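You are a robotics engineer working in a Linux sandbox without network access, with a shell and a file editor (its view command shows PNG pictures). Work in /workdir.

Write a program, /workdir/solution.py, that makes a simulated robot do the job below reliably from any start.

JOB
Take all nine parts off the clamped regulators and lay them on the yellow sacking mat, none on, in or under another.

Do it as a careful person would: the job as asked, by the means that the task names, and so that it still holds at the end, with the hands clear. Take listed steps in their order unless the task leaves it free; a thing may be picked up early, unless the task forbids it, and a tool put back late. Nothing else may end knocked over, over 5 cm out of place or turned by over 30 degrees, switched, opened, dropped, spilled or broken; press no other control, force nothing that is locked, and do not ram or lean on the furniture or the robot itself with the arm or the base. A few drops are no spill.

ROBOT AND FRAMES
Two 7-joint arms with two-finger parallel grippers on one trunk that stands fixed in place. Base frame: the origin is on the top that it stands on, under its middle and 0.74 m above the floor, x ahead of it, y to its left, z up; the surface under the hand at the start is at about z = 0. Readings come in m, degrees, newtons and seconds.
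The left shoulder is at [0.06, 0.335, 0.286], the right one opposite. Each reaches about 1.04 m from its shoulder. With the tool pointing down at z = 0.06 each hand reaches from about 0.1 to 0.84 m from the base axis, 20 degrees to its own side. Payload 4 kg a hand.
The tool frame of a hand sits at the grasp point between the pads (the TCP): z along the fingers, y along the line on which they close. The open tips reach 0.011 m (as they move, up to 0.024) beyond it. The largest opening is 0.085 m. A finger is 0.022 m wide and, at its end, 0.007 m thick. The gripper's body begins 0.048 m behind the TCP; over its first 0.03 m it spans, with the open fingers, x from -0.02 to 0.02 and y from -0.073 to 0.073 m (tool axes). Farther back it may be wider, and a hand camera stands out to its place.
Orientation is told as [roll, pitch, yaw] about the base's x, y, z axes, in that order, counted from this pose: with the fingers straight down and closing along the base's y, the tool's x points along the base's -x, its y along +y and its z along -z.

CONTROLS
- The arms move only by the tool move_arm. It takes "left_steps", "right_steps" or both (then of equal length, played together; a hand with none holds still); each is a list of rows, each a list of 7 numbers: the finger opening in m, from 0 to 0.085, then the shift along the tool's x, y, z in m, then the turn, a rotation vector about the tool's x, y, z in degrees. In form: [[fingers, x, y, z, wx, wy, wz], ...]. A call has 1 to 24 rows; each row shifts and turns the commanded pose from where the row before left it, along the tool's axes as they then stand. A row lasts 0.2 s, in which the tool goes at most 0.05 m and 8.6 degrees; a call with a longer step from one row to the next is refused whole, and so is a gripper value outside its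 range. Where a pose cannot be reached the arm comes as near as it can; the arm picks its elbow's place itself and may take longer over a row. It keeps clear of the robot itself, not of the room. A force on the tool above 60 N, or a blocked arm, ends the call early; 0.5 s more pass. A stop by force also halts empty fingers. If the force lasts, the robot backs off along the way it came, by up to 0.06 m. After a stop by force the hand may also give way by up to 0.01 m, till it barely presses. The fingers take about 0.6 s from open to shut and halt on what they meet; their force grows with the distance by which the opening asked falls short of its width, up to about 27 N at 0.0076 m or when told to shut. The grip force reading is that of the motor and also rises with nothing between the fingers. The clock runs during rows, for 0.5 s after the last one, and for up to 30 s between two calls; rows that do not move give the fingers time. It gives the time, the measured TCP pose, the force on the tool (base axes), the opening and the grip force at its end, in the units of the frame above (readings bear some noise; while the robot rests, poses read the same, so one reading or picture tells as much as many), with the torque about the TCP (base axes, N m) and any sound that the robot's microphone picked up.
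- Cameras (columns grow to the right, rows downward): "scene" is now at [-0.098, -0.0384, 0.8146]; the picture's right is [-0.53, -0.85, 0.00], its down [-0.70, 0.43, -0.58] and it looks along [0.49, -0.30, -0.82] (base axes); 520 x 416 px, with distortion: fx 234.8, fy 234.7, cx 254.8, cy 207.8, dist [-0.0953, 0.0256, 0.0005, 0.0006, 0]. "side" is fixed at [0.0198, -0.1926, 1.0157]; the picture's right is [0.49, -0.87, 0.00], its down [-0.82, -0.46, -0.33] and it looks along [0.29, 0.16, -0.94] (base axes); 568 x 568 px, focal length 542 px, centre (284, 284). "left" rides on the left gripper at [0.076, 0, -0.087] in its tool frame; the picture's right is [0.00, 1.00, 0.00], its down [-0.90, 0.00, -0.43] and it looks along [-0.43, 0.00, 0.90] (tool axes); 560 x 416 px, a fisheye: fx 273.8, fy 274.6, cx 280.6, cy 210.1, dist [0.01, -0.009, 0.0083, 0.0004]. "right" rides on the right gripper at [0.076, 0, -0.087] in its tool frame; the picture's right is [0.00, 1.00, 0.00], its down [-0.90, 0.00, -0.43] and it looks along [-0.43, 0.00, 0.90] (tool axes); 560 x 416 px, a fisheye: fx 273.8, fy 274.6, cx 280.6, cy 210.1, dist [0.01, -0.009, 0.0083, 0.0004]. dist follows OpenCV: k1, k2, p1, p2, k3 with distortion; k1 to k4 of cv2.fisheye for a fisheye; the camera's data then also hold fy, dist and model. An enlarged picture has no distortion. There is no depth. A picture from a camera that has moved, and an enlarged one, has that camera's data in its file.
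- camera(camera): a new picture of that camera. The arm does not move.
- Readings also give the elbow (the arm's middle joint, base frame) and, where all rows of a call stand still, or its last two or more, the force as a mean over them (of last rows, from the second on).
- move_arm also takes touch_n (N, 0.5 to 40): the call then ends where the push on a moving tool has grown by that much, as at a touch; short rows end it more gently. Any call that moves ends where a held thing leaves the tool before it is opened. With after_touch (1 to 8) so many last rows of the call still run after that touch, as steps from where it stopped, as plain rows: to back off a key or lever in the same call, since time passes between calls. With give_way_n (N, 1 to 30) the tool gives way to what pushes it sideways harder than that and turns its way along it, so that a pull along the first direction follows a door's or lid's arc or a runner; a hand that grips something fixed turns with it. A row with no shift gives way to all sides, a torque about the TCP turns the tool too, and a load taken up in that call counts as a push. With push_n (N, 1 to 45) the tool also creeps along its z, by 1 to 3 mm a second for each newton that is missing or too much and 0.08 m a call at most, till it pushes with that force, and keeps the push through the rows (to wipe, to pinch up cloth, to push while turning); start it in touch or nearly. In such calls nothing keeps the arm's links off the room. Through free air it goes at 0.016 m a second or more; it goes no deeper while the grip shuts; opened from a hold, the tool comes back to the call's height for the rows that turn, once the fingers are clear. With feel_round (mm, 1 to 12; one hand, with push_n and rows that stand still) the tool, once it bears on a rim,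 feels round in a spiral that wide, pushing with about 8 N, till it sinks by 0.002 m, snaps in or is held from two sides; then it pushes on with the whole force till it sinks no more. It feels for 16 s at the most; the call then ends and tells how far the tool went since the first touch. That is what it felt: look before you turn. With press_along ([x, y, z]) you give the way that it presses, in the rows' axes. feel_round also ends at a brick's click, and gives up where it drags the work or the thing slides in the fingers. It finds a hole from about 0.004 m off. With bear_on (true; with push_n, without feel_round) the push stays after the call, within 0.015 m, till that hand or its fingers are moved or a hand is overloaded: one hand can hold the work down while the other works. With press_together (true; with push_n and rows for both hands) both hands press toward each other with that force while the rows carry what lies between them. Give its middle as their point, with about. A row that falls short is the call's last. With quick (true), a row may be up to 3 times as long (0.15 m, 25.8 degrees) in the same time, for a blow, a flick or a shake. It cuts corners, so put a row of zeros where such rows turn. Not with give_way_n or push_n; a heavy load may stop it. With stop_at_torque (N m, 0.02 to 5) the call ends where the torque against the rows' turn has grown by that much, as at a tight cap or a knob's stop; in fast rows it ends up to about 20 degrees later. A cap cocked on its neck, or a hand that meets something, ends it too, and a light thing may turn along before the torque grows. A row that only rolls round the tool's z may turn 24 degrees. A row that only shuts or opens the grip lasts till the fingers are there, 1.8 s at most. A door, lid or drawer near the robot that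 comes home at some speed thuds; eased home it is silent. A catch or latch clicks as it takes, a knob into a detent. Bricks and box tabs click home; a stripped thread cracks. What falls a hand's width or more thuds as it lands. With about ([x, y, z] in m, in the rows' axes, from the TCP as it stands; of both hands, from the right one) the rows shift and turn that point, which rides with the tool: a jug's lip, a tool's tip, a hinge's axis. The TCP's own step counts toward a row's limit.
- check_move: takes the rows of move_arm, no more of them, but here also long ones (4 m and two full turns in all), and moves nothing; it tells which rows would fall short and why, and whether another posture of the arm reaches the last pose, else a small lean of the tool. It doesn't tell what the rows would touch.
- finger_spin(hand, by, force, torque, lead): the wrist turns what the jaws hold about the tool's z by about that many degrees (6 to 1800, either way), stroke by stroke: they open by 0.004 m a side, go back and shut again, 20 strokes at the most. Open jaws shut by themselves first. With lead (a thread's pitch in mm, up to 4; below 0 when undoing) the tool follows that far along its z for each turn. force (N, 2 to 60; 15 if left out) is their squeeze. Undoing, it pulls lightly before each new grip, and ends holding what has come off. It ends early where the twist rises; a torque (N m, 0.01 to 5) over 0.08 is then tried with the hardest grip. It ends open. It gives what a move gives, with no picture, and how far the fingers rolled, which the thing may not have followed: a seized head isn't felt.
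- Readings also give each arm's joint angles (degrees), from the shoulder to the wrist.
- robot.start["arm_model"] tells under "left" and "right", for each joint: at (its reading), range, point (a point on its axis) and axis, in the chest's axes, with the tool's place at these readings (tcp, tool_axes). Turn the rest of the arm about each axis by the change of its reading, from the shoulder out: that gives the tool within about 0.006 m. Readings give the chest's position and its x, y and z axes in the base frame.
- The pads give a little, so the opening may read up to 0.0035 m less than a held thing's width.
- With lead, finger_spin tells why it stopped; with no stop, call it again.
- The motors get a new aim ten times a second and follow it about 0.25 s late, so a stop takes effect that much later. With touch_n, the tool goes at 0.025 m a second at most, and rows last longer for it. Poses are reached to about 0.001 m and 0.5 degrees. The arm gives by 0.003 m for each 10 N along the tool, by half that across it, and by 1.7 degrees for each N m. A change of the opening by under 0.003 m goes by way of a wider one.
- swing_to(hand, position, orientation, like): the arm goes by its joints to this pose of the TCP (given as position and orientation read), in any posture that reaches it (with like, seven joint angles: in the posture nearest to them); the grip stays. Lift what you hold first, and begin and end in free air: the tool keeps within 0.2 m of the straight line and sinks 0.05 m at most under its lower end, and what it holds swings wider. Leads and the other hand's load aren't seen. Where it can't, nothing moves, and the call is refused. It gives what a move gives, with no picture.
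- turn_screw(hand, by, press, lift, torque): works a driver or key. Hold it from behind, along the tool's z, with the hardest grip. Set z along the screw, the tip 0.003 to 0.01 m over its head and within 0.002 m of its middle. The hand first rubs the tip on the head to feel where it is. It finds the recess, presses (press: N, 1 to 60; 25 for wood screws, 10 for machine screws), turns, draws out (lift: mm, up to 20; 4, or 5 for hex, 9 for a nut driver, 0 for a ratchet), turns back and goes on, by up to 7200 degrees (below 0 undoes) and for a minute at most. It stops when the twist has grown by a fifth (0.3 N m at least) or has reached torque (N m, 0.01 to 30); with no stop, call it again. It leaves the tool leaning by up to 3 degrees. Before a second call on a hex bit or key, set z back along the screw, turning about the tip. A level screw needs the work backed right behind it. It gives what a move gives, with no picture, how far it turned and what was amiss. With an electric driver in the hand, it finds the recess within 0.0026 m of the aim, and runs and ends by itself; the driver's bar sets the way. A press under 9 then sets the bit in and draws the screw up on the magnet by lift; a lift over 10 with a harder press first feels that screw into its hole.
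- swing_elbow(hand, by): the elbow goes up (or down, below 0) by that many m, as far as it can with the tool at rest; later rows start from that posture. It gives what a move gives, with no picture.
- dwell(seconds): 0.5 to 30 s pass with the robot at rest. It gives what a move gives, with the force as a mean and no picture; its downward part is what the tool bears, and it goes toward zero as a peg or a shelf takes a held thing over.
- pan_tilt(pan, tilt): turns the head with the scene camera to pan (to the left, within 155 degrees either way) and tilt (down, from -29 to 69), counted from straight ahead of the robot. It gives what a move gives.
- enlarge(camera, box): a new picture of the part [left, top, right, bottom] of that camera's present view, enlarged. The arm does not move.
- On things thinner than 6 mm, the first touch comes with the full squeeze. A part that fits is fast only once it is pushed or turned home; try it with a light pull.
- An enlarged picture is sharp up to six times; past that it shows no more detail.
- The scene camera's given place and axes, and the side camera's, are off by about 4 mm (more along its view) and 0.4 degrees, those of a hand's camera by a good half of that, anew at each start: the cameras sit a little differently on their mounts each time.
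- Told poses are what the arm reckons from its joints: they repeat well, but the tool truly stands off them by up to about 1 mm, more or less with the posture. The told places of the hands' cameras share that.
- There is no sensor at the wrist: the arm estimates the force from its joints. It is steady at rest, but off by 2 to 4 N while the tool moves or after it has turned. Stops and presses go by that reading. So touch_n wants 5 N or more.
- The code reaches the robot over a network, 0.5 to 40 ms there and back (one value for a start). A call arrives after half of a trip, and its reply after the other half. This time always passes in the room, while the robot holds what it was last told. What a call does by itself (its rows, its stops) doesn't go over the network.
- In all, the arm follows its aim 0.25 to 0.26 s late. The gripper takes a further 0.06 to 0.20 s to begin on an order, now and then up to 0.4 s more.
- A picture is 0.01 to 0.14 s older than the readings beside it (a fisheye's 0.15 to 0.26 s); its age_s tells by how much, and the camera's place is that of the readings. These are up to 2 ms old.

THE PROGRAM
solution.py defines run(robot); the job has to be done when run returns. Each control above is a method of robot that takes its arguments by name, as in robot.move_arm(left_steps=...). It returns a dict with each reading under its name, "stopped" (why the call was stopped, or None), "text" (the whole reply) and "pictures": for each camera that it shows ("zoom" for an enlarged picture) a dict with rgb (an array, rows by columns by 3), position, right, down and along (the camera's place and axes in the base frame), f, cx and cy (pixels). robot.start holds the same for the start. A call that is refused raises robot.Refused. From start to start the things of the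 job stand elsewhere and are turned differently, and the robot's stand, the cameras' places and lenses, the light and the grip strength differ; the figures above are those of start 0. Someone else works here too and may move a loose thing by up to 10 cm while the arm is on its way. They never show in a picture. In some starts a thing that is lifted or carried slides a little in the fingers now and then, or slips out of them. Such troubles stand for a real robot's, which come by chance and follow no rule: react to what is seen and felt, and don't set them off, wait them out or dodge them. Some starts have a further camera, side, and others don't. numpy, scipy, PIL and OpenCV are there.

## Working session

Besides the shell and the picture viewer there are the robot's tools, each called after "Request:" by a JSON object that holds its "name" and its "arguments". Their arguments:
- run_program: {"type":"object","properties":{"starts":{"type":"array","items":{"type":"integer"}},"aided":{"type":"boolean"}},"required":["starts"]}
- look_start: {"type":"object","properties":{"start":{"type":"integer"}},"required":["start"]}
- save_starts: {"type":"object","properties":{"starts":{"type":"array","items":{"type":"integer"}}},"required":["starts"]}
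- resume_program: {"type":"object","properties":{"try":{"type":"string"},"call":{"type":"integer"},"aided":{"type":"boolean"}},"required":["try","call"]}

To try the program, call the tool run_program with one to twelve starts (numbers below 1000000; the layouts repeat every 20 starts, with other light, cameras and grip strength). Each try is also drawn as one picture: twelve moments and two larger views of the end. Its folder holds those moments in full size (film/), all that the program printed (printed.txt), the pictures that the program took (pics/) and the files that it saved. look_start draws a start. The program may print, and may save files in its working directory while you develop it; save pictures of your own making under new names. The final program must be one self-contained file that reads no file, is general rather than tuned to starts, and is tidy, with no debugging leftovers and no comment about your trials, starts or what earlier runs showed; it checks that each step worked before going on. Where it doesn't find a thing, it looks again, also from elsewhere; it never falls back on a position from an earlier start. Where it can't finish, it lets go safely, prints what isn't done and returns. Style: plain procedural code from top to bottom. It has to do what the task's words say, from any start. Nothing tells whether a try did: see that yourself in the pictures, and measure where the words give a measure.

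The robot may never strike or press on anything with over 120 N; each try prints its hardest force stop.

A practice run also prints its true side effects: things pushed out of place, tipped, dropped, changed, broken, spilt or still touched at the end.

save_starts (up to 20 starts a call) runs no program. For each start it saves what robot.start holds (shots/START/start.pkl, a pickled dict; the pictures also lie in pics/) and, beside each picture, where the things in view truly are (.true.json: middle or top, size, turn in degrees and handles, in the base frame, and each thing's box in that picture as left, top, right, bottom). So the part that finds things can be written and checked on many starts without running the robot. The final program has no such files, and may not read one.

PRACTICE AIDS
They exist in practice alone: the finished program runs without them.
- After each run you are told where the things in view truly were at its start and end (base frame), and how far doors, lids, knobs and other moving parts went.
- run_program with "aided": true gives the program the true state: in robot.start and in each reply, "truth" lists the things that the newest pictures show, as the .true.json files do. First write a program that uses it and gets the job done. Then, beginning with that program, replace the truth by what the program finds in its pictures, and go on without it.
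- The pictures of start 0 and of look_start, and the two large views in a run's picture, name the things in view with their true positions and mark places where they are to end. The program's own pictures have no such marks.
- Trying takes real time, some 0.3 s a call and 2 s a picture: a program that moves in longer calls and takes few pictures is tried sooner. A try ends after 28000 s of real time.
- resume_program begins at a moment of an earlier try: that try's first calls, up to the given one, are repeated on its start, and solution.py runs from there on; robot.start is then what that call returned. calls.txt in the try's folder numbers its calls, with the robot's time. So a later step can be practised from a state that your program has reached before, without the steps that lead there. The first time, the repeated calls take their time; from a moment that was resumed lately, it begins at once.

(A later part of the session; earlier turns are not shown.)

View /workdir/tmp/a.png

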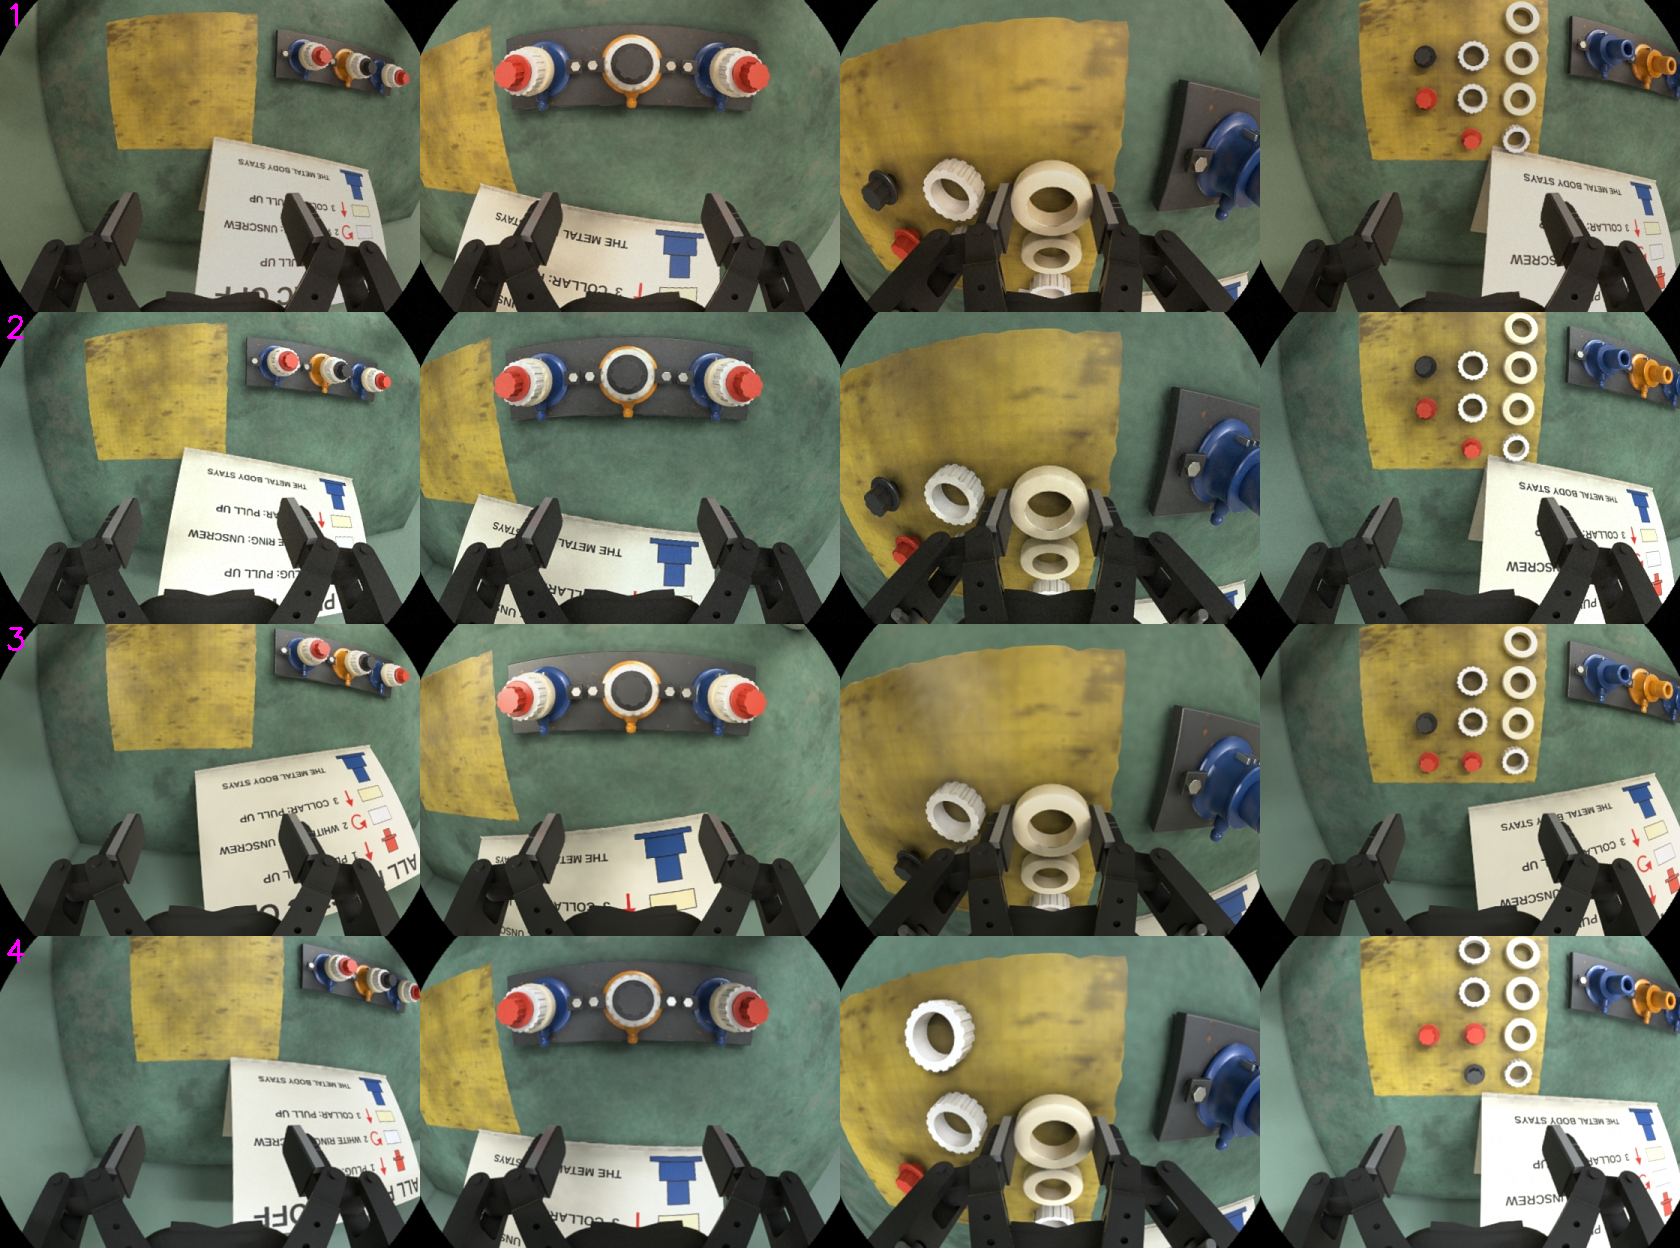

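View /workdir/tmp/b.png

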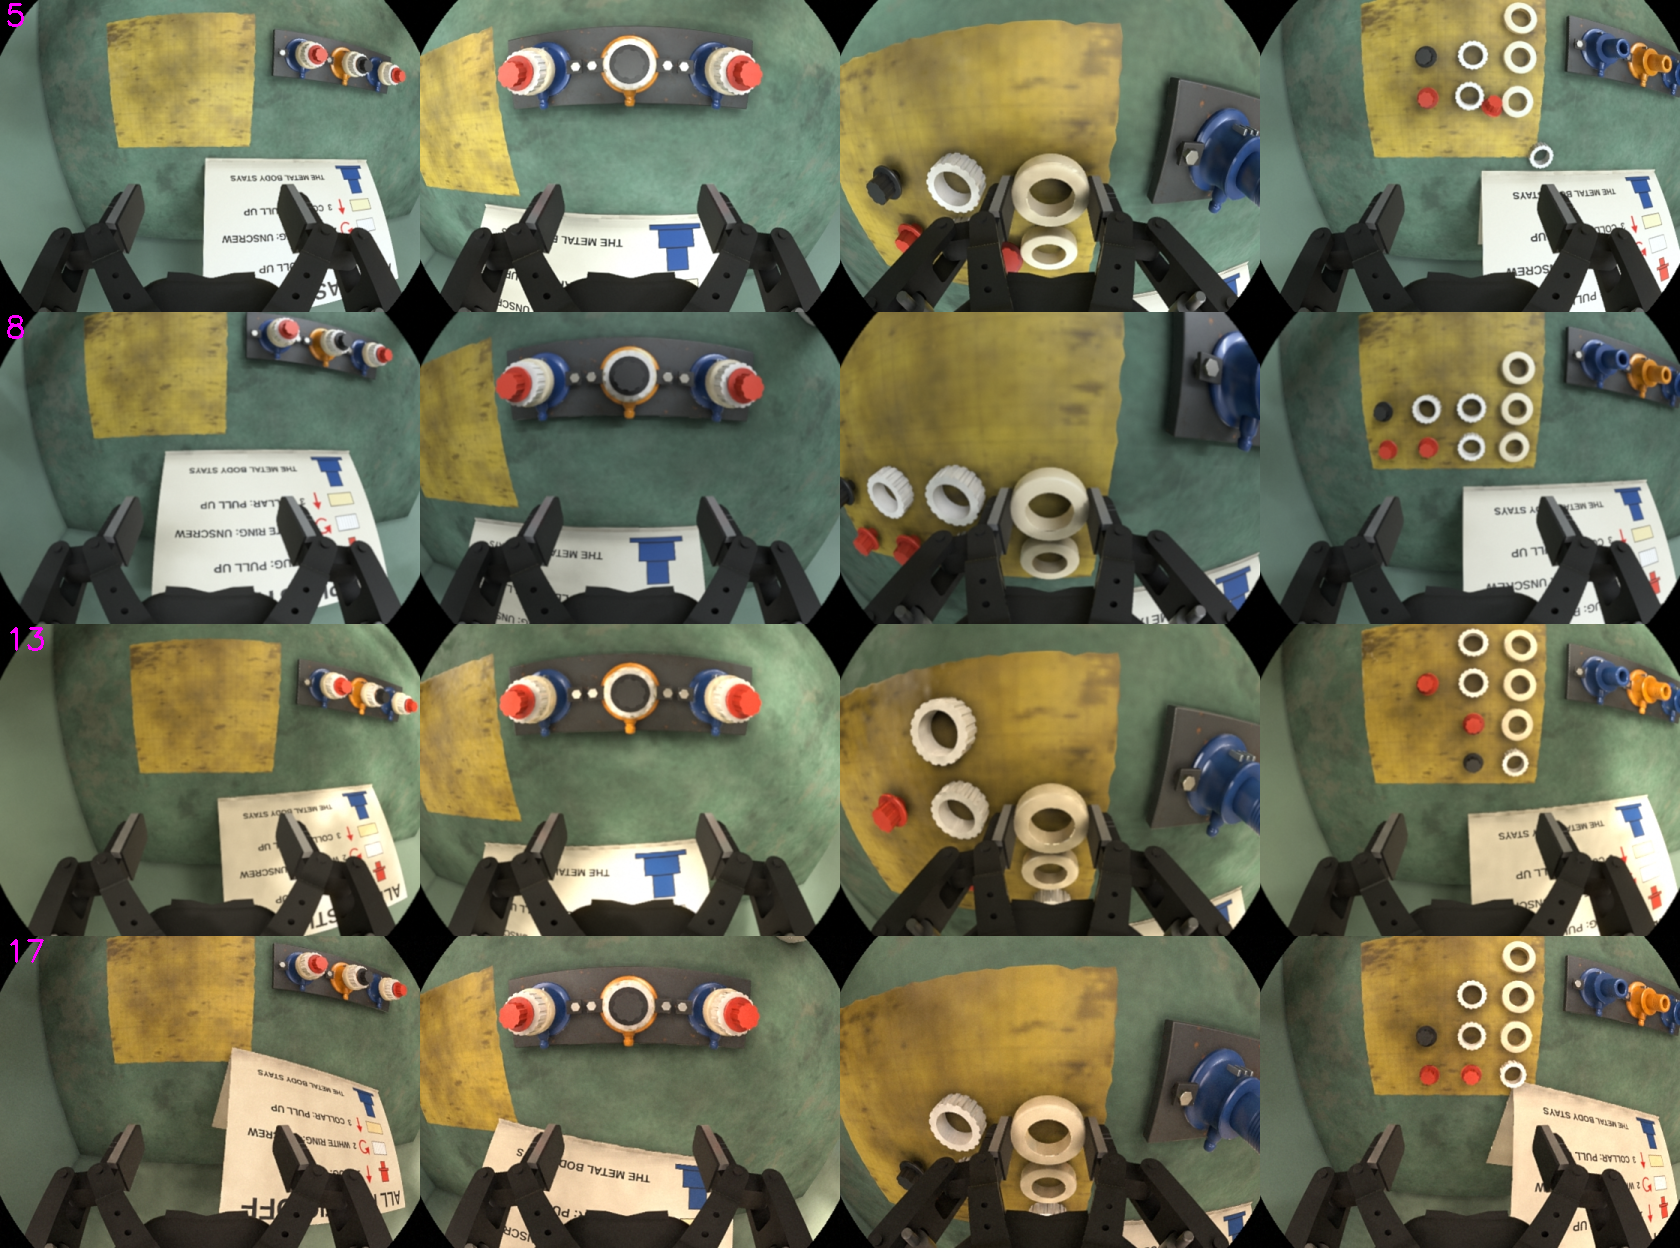

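```bash
cd /workdir; python3 - <<'E'
import glob,re,ast
L=open('runs/006_start5/printed.txt').read().split('\n')
prev=None
for i,l in enumerate(L):
    if l.startswith('====='): print(l)
    if l.startswith('TRUTH'):
        T=ast.literal_eval(l[6:]); cur={(a,tuple(b),c) for a,b,c in T}
        if prev: print('   new',sorted(cur-prev))
        prev=cur
i=[k for k,l in enumerate(L) if l.startswith('===== ring')][0]
print('\n'.join(x[:170] for x in L[i:i+17]))
for d in sorted(glob.glob('runs/006*')):
    t=open(d+'/printed.txt').read()
    print(d,[ (re.search(r'rolled: (\S+?)\'',l).group(1), 'off' in l) for l in t.split('\n') if l.startswith('spin')], min(float(x) for x in re.findall(r'E \[\S+, (\S+),',t)), set(re.findall(r"heard: [^']*",t)))
E
```

```text
===== plug 0.275 0.017
===== plug 0.275 0.115
   new [('bla', (0.306, -0.243, 0.015), 0)]
===== plug 0.275 0.213
   new [('red', (0.403, -0.137, 0.015), 0)]
   new []
   new []
===== ring 0.275 0.017
   new [('whi', (0.366, -0.177, 0.008), 0)]
===== ring 0.275 0.115
   new [('whi', (0.305, -0.177, 0.008), 0)]
===== ring 0.275 0.213
   new [('red', (0.376, -0.139, 0.014), 49), ('whi', (0.425, -0.109, 0.008), 0)]
===== collar 0.275 0.017
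   new [('cre', (0.372, -0.11, 0.007), 0), ('red', (0.38, -0.149, 0.014), 49), ('whi', (0.364, -0.181, 0.008), 0), ('whi', (0.46, -0.062, 0.008), 0)]
===== collar 0.275 0.115
   new [('cre', (0.305, -0.109, 0.007), 0)]
===== collar 0.275 0.213
   new [('cre', (0.246, -0.109, 0.007), 0)]
===== ring 0.275 0.017
go 87.3 [0.275, 0.0171, 0.1405] [0.2, 0.0, 0.1] F [-0.9, -0.4, -1.0] o 0.0591 0.1 E [0.2451, -0.226, 0.649]  
go 88.8 [0.2749, 0.0177, 0.085] [0.1, 0.1, 0.2] F [-1.9, 1.0, -0.7] o 0.0591 0.0 E [0.267, -0.195, 0.6261]  
shut 90.2 [0.2749, 0.0166, 0.085] [0.0, 0.1, -0.3] F [-1.6, -3.2, -1.0] o 0.0408 43.7 E [0.2671, -0.1949, 0.6271]  
spin 155.8 [0.2749, 0.016, 0.0905] [0.6, -0.1, 99.9] F [-7.2, 3.2, 0.6] o 0.0609 0.1 E [0.375, -0.2419, 0.5509]  ['fingers rolled: -641.0', 'strokes: 6']
spin 175.0 [0.275, 0.016, 0.0969] [0.8, 0.1, 100.0] F [-7.4, 1.6, -1.3] o 0.0408 43.6 E [0.376, -0.2452, 0.551] it has come off its thread and is still held ['fingers rol
lift 175.9 [0.2751, 0.0172, 0.1127] [-0.1, -0.2, 100.0] F [-6.8, 2.6, -1.4] o 0.0408 43.5 E [0.3681, -0.25, 0.5611]  
out 179.0 [0.3648, 0.0175, 0.113] [-0.3, 0.2, 0.1] F [-2.3, -0.8, -2.0] o 0.0408 43.5 E [0.3261, -0.238, 0.599]  
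down 180.1 [0.3649, 0.0169, 0.0602] [0.0, -0.3, 0.2] F [-2.9, -1.7, -2.7] o 0.0408 43.7 E [0.3431, -0.2193, 0.577]  
lane 181.4 [0.3646, -0.0699, 0.06] [0.2, 0.1, -0.2] F [-0.6, -1.1, -0.3] o 0.0408 44.2 E [0.3338, -0.2801, 0.6018]  
carry 182.9 [0.3655, -0.1768, 0.0611] [-0.3, 0.2, -0.2] F [-1.7, 1.2, -2.5] o 0.0408 43.7 E [0.3111, -0.355, 0.623]  
lower 184.0 [0.3648, -0.1773, 0.034] [0.2, 0.1, 0.3] F [-1.0, -0.1, 1.2] o 0.0408 43.8 E [0.328, -0.342, 0.6101]  
touch 186.0 [0.3648, -0.1772, 0.0261] [0.2, 0.1, 0.3] F [0.6, 1.5, -0.9] o 0.0408 43.7 E [0.3341, -0.336, 0.6051] stopped in row 7 (right hand): the force on the tool cha
open 187.1 [0.3649, -0.1773, 0.0262] [0.1, -0.4, 0.3] F [-1.1, -0.9, -2.0] o 0.0528 0.0 E [0.332, -0.3329, 0.607]  
up 188.2 [0.3657, -0.1761, 0.1395] [0.2, -0.1, -0.1] F [-2.2, -0.5, -4.3] o 0.0528 0.1 E [0.253, -0.3861, 0.656]  
go 189.3 [0.3956, -0.1807, 0.2198] [-0.1, 0.3, -0.2] F [0.7, -0.3, -4.4] o 0.0852 0.0 E [0.2211, -0.3999, 0.6682]  
TRUTH [('cre', [0.275, 0.213, 0.053], 0), ('cre', [0.275, 0.115, 0.053], 0), ('cre', [0.275, 0.017, 0.053], 0), ('whi', [0.275, 0.213, 0.069], 0), ('whi', [0.275, 0.115, 
runs/006_start1 [('-631.0', False), ('-190.0', True), ('-631.0', False), ('-180.0', True), ('-621.0', False), ('-180.0', True)] -0.4059 {'heard: pop'}
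runs/006_start13 [('-630.0', False), ('-180.0', True), ('-621.0', False), ('-180.0', True), ('-610.0', False), ('-180.0', True)] -0.3699 {'heard: pop'}
runs/006_start17 [('-641.0', False), ('-180.0', True), ('-641.0', False), ('-180.0', True), ('-631.0', False), ('-180.0', True)] -0.411 {'heard: pop'}
runs/006_start2 [('-641.0', False), ('-180.0', True), ('-630.0', False), ('-180.0', True), ('-631.0', False), ('-170.0', True)] -0.4391 {'heard: pop'}
runs/006_start3 [('-641.0', False), ('-180.0', True), ('-641.0', False), ('-180.0', True), ('-630.0', False), ('-180.0', True)] -0.412 {'heard: pop'}
runs/006_start4 [('-641.0', False), ('-180.0', True), ('-630.0', False), ('-180.0', True), ('-621.0', False), ('-180.0', True)] -0.3751 {'heard: pop'}
runs/006_start5 [('-641.0', False), ('-180.0', True), ('-631.0', False), ('-180.0', True), ('-621.0', False), ('-180.0', True)] -0.406 {'heard: pop'}
runs/006_start8 [('-651.0', False), ('-180.0', True), ('-641.0', False), ('-180.0', True), ('-631.0', False), ('-180.0', True)] -0.4701 {'heard: pop'}
```

```bash
cd /workdir; grep -A15 '===== collar 0.275 0.017' runs/006_start5/printed.txt | cut -c1-150; python3 - <<'E'
import pickle,cv2,numpy as np
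P=pickle.load(open('runs/006_start5/pics.pkl','rb'))
idx=[i for i,p in enumerate(P) if p[0]=='held']
i=idx[-3]
for k in (i-2,i-1,i,i+1): print(P[k][0],[t['centre'] for t in P[k][2] if 'white' in t['name']])
cv2.imwrite('tmp/a.png',np.hstack([P[k][1]['rgb'][:,:,::-1] for k in (i-2,i,i+1)]))
E
```

```text
===== collar 0.275 0.017
go 400.7 [0.2758, 0.015, 0.1408] [0.0, 0.0, -0.2] F [0.9, -0.3, -2.5] o 0.0663 0.0 E [0.2689, -0.237, 0.639]  
go 402.4 [0.2746, 0.0177, 0.069] [0.0, 0.0, 0.3] F [0.3, -0.6, -2.3] o 0.0663 0.0 E [0.295, -0.1961, 0.6081]  
shut 404.0 [0.2749, 0.0165, 0.0691] [-0.3, 0.0, 0.3] F [1.2, -1.7, -1.4] o 0.048 44.0 E [0.295, -0.1961, 0.6081]  
pull 405.3 [0.2748, 0.017, 0.0762] [-0.5, 0.0, 0.3] F [0.4, -4.8, -4.8] o 0.048 43.7 E [0.293, -0.199, 0.611]  ['heard: pop']
lift 406.6 [0.2752, 0.0179, 0.1123] [0.1, -0.1, 0.3] F [0.6, -0.2, -5.9] o 0.048 44.0 E [0.281, -0.2211, 0.6271]  
out 408.1 [0.3654, 0.0165, 0.1103] [0.1, -0.1, -0.1] F [-0.2, -0.1, -3.4] o 0.048 43.6 E [0.3212, -0.2363, 0.602]  
down 409.2 [0.3633, 0.0179, 0.0585] [0.0, 0.1, 0.3] F [0.3, 1.0, -2.6] o 0.048 43.4 E [0.339, -0.2149, 0.579]  
lane 410.5 [0.3653, -0.0704, 0.0591] [0.3, 0.4, -0.2] F [1.0, 1.6, -3.3] o 0.048 43.5 E [0.3309, -0.278, 0.603]  
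carry 411.4 [0.3644, -0.1101, 0.0589] [0.0, 0.0, -0.1] F [0.2, 0.8, -2.8] o 0.048 43.6 E [0.3219, -0.3032, 0.6141]  
lower 412.5 [0.3674, -0.1047, 0.0509] [-1.3, -1.0, 0.4] F [-4.4, 2.3, 36.5] o 0.048 44.2 E [0.3261, -0.286, 0.609]  
touch 413.7 [0.3678, -0.1044, 0.0512] [-1.5, -1.3, 0.4] F [-0.7, 1.4, 3.5] o 0.048 43.4 E [0.325, -0.285, 0.61] stopped in row 3 (right hand): the for
open 415.0 [0.3675, -0.1045, 0.0508] [-1.5, -1.3, 0.5] F [0.0, 0.9, 0.3] o 0.0597 0.1 E [0.325, -0.284, 0.6101]  
up 415.9 [0.3646, -0.1103, 0.1402] [0.1, 0.0, -0.1] F [-1.8, 2.5, 0.0] o 0.0597 0.1 E [0.2752, -0.338, 0.6479]  
go 417.2 [0.3959, -0.1801, 0.2196] [0.1, 0.0, -0.1] F [-1.3, 1.8, -0.2] o 0.0852 0.0 E [0.2132, -0.3921, 0.673]  
TRUTH [('cre', [0.275, 0.213, 0.053], 0), ('cre', [0.275, 0.115, 0.053], 0), ('cre', [0.372, -0.11, 0.007], 0), ('whi', [0.46, -0.062, 0.008], 0), ('w
mat [[0.425, -0.109, 0.008], [0.305, -0.177, 0.008], [0.366, -0.177, 0.008]]
row [[0.425, -0.109, 0.008], [0.305, -0.177, 0.008], [0.366, -0.177, 0.008]]
held [[0.425, -0.109, 0.008], [0.305, -0.177, 0.008], [0.366, -0.177, 0.008]]
mat [[0.46, -0.062, 0.008], [0.305, -0.177, 0.008], [0.364, -0.181, 0.008]]
```

View /workdir/tmp/a.png

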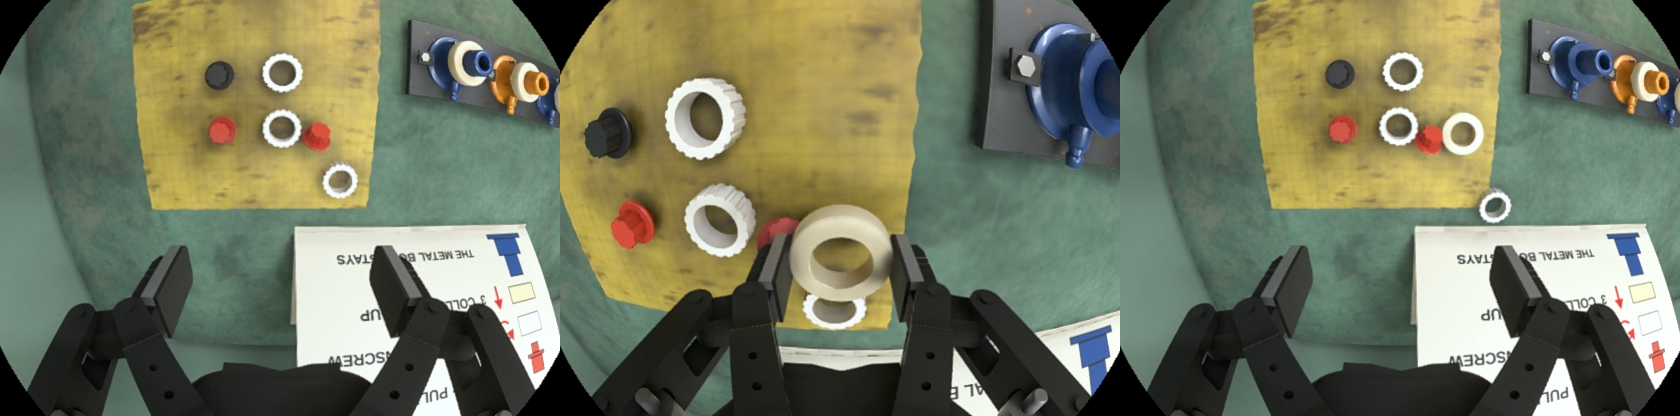

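```bash
cd /workdir; cat > vis0.py <<'E'
import numpy as np, cv2, pickle, glob
def project(pic, pts):
    d = np.asarray(pts, float) - pic['position']
    x, y, z = d @ pic['right'], d @ pic['down'], d @ pic['along']
    x, y = x / np.maximum(z, 1e-4), y / np.maximum(z, 1e-4)
    if pic.get('model') == 'fisheye':
        r = np.maximum(np.hypot(x, y), 1e-9); t = np.arctan(r); k = pic['dist']
        s = t * (1 + k[0]*t**2 + k[1]*t**4 + k[2]*t**6 + k[3]*t**8) / r
        x, y = x*s, y*s
    elif pic.get('model') == 'radial':
        k1,k2,p1,p2,k3 = pic['dist']; r2=x*x+y*y; s=1+k1*r2+k2*r2**2+k3*r2**3
        x,y = x*s+2*p1*x*y+p2*(r2+2*x*x), y*s+p1*(r2+2*y*y)+2*p2*x*y
    return pic['cx'] + pic['f']*x, pic['cy'] + pic.get('fy', pic['f'])*y
def top(pic, c, half, z, res=0.001):
    n=int(half/res); g=np.arange(-n,n+1)*res
    X,Y=np.meshgrid(c[0]+g,c[1]+g,indexing='ij')
    u,v=project(pic,np.stack([X,Y,np.full_like(X,z)],-1))
    return cv2.remap(pic['rgb'],u.astype('f4'),v.astype('f4'),cv2.INTER_LINEAR),X,Y
E
python3 - <<'E'
import sys; sys.path.insert(0,'/workdir')
from vis0 import *
import os; os.chdir('/workdir')
rows=[]
for d in ['1','2','3','4','5','8','13','17']:
    P=pickle.load(open(f'runs/006_start{d}/pics.pkl','rb'))
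    regs=sorted([t['centre'][:2] for t in P[1][2] if 'collar' in t['name']],key=lambda p:p[1])
    R=[p for p in P if p[0].startswith('reg')]
    ims=[]; out=[]
    for p,c in zip(R,[regs[0],regs[1],regs[2],regs[1],regs[1]]):
        im,X,Y=top(p[1],c,0.04,0.08,0.0004); ims.append(im)
        w=im.min(2).astype('f4')
        g=np.arange(-65,66)*0.4; r=np.hypot(*np.meshgrid(g,g))
        k=((r>16.3)&(r<20)).astype('f4'); k/=k.sum(); k2=((r<15.7)&(r>11)).astype('f4'); k-=k2/k2.sum()
        s=cv2.filter2D(w,-1,k); i=np.unravel_index(s.argmax(),s.shape)
        out.append(np.array([X[i]-c[0],Y[i]-c[1]])*1000)
    print(d,np.round(out,1).tolist(),'mean 0/180',np.round((out[1]+out[4])/2,1))
    rows.append(np.vstack(ims))
cv2.imwrite('tmp/a.png',np.hstack(rows)[:,:,::-1])
E
```

```text
1 [[-2.4, 2.0], [-2.4, 2.0], [-2.0, 1.6], [0.0, 1.2], [-0.4, -0.8]] mean 0/180 [-1.4  0.6]
2 [[-2.0, -0.8], [-1.6, -1.6], [-1.2, -1.6], [0.0, 2.0], [3.2, 0.0]] mean 0/180 [ 0.8 -0.8]
3 [[0.8, -0.4], [1.6, -0.4], [1.6, -0.4], [1.6, -1.2], [0.8, -2.0]] mean 0/180 [ 1.2 -1.2]
4 [[-0.8, 1.6], [-1.2, 0.8], [-0.8, 1.2], [2.8, 1.2], [2.4, -3.2]] mean 0/180 [ 0.6 -1.2]
5 [[-2.8, -1.6], [-2.4, -1.6], [-2.0, -1.6], [-1.2, -0.4], [0.4, -1.6]] mean 0/180 [-1.  -1.6]
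8 [[-1.6, -0.4], [-1.6, -0.4], [-1.6, -0.8], [0.0, 2.8], [3.2, 1.2]] mean 0/180 [0.8 0.4]
13 [[2.0, 0.0], [2.0, -0.4], [2.4, 0.0], [-0.4, -3.6], [-4.0, -0.4]] mean 0/180 [-1.  -0.4]
17 [[3.6, -2.4], [3.6, -2.4], [3.6, -2.4], [-0.8, -4.4], [-2.8, 0.4]] mean 0/180 [ 0.4 -1. ]
```

View /workdir/tmp/a.png

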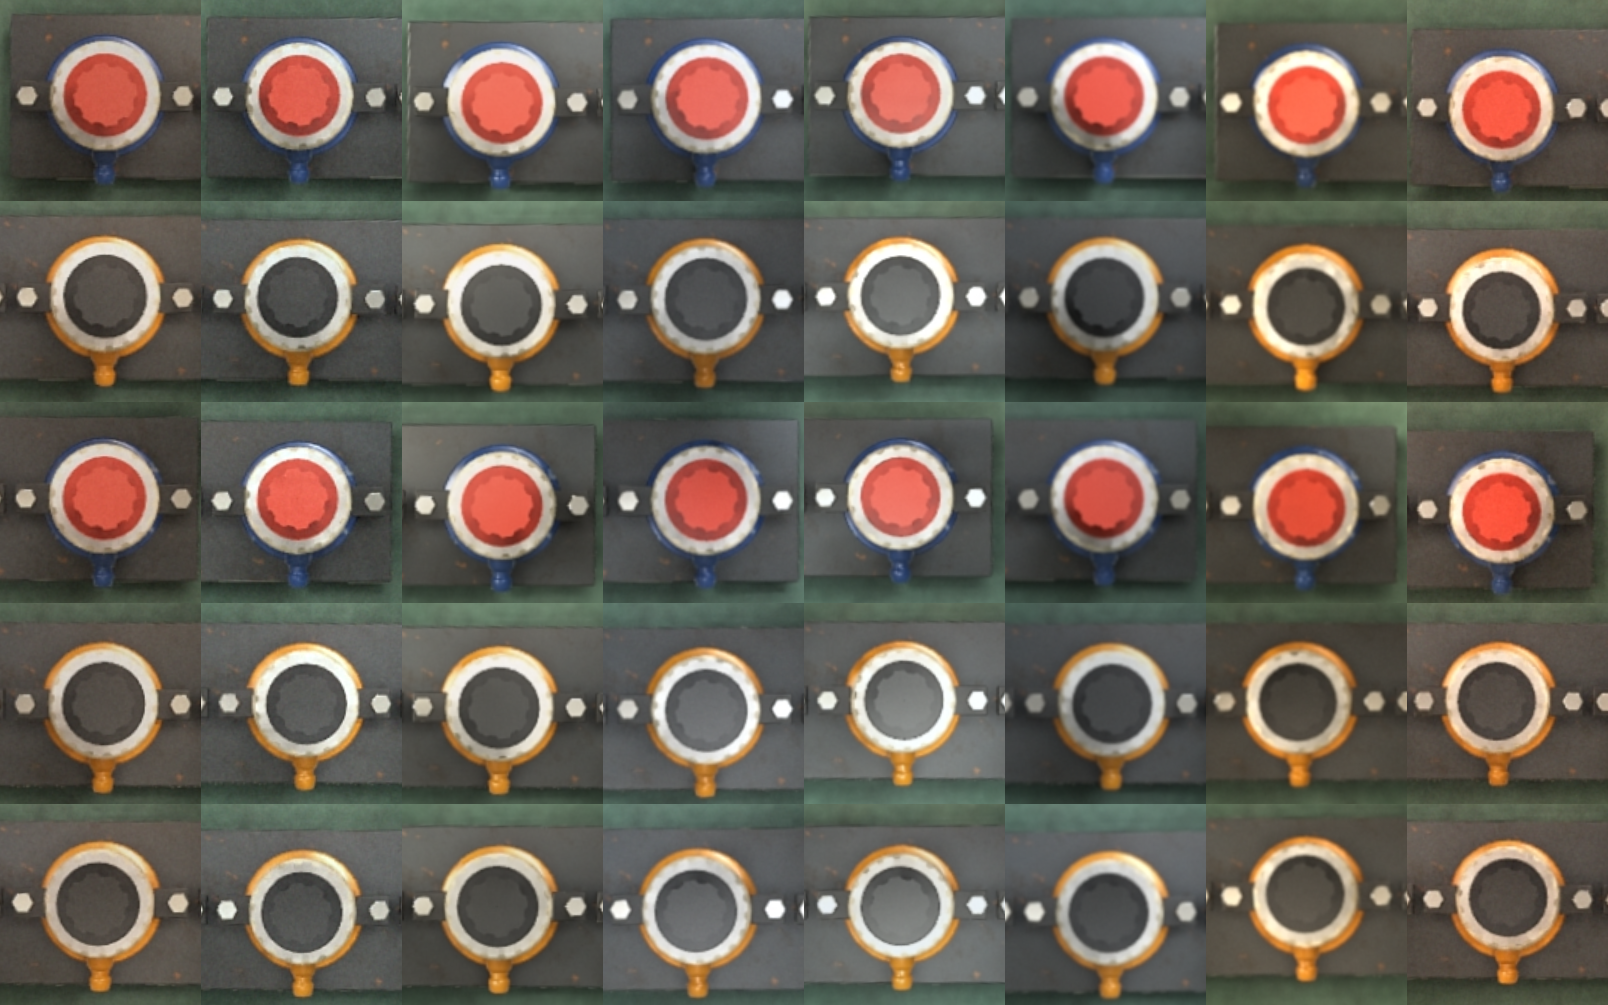

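```bash
cd /workdir; cat > col.py <<'E'
from vis0 import *
def norm(rgb):
    f=cv2.GaussianBlur(rgb.astype('f4'),(0,0),0.7)+2
    up=f[:240]
    R,G,B=up[...,0],up[...,1],up[...,2]
    m=(G>1.08*R)&(G>0.95*B)&(G>30)&(B>0.6*G)
    ref=np.median(up[m],0)
    return f/ref, ref, m.mean()
def feat(n):
    return np.log(n[...,0]/n[...,1]),np.log(n[...,2]/n[...,1]),np.log(n.mean(-1))
if __name__=='__main__':
  D={}
  for d in ['1','2','3','4','5','8','13','17']:
    P=pickle.load(open(f'runs/006_start{d}/pics.pkl','rb'))
    refs=[]
    for tag,pic,T,*_ in P:
        if tag not in('mat','row','survey0','survey1'): continue
        n,ref,fr=norm(pic['rgb']); refs.append(ref)
        def add(name,pts):
            u,v=project(pic,pts); ok=(u>40)&(u<520)&(v>3)&(v<235)
            if ok.any(): D.setdefault(name,[]).append(n[np.round(v[ok]).astype(int),np.round(u[ok]).astype(int)])
        def ann(c,r0,r1,z):
            a=np.random.rand(60)*6.28; r=np.random.uniform(r0,r1,60); return np.c_[c[0]+r*np.cos(a),c[1]+r*np.sin(a),np.full(60,z)]
        parts=[t for t in T if 'centre' in t and t['centre'][2]<0.03]
        for t in parts:
            c=t['centre']
            if t['tilt']: continue
            if 'white' in t['name']: add('white',ann(c,.016,.018,.016))
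            if 'cream' in t['name']: add('cream',ann(c,.017,.021,.014))
            if 'plug' in t['name']: add(t['name'][:3],ann(c,0,.012,.02))
        for t in T:
            if 'mat' in t['name']:
                q=np.c_[np.random.uniform(-.115,.115,(2000,2))+t['top'][:2],np.zeros(2000)]
                for p in parts: q=q[np.hypot(*(q[:,:2]-p['centre'][:2]).T)>0.036]
                q=q[~((q[:,0]>t['top'][0]+.08)&(q[:,1]>t['top'][1]+.06))]
                add('mat',q)
            if 'clamped' in t['name'] :
                c=t['centre']
                add('table',np.c_[np.random.uniform(.09,.15,500)+c[0],np.random.uniform(-.14,.2,500)+c[1],np.zeros(500)])
                add('table',np.c_[np.random.uniform(-.1,-.06,500)+c[0],np.random.uniform(-.14,.2,500)+c[1],np.zeros(500)])
                if tag=='row':
                    add('plate',np.c_[np.random.uniform(-.04,-.035,300)+c[0],np.random.uniform(-.14,.14,300)+c[1],np.full(300,.01)])
                    add('orange',ann(c,.026,.028,.018)[:20])
    print(d,np.round(np.array(refs)[[0,1,2,-2,-1]]).tolist())
  img=np.full((700,1500,3),255,np.uint8)
  cols=dict(white=(200,200,0),cream=(255,0,255),red=(0,0,255),bla=(0,0,0),mat=(0,200,255),table=(0,160,0),plate=(128,128,128),orange=(0,100,255))
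  for k in ['mat','table','plate','orange','white','cream','red','bla']:
    a,b,l=feat(np.vstack(D[k]))
    print(k,len(a),*[np.percentile(x,[0.2,2,50,98,99.8]).round(2) for x in (a,b,l)])
    for x,y in zip(a[:20000],b[:20000]): cv2.circle(img,(int(100+x*350),int(150-y*350)),1,cols[k])
    for x,y in zip(l[:20000],b[:20000]): cv2.circle(img,(int(1100+x*300),int(150-y*350)),1,cols[k])
  cv2.imwrite('tmp/a.png',img)
E
python3 col.py
```

```text
1 [[89.0, 102.0, 82.0], [94.0, 109.0, 88.0], [94.0, 107.0, 86.0], [91.0, 105.0, 84.0], [97.0, 113.0, 91.0]]
2 [[100.0, 124.0, 106.0], [96.0, 119.0, 101.0], [89.0, 110.0, 94.0], [93.0, 114.0, 98.0], [108.0, 134.0, 114.0]]
3 [[89.0, 109.0, 92.0], [101.0, 124.0, 103.0], [94.0, 113.0, 95.0], [89.0, 108.0, 90.0], [109.0, 134.0, 111.0]]
4 [[92.0, 115.0, 103.0], [102.0, 129.0, 115.0], [95.0, 119.0, 106.0], [109.0, 135.0, 120.0], [98.0, 124.0, 110.0]]
5 [[102.0, 128.0, 110.0], [100.0, 125.0, 107.0], [91.0, 113.0, 98.0], [101.0, 125.0, 109.0], [111.0, 139.0, 120.0]]
8 [[85.0, 107.0, 95.0], [96.0, 122.0, 108.0], [74.0, 92.0, 82.0], [81.0, 100.0, 89.0], [86.0, 109.0, 97.0]]
13 [[92.0, 104.0, 80.0], [105.0, 123.0, 94.0], [88.0, 102.0, 78.0], [96.0, 110.0, 84.0], [115.0, 135.0, 105.0]]
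17 [[87.0, 97.0, 77.0], [98.0, 108.0, 84.0], [92.0, 102.0, 81.0], [94.0, 104.0, 84.0], [107.0, 118.0, 92.0]]
mat 141423 [0.3  0.31 0.33 0.37 0.39] [-0.73 -0.68 -0.51 -0.33 -0.23] [-0.11 -0.    0.26  0.52  0.58]
table 74595 [-0.05 -0.04 -0.    0.08  0.13] [-0.05 -0.04  0.    0.03  0.05] [-0.48 -0.23  0.07  0.35  0.46]
plate 7200 [0.04 0.14 0.21 0.37 0.53] [-0.35 -0.06  0.14  0.3   0.47] [-0.64 -0.56 -0.2   0.17  0.31]
orange 480 [0.1  0.16 0.42 0.72 0.74] [-1.55 -1.18 -0.17  0.17  0.19] [-0.63 -0.52  0.3   0.85  0.9 ]
white 9617 [0.03 0.13 0.21 0.3  0.35] [-0.41 -0.21  0.11  0.19  0.2 ] [-0.41 -0.03  0.78  0.98  1.03]
cream 4320 [0.11 0.14 0.22 0.3  0.34] [-0.44 -0.23  0.03  0.14  0.16] [0.08 0.33 0.79 0.95 0.98]
red 9532 [0.5  0.79 1.17 1.41 1.49] [-0.56 -0.4  -0.11 -0.02  0.03] [-0.4  -0.27  0.14  0.36  0.44]
bla 4404 [0.16 0.17 0.21 0.28 0.33] [-0.36 -0.11  0.1   0.14  0.15] [-1.21 -1.06 -0.45 -0.07 -0.05]
```

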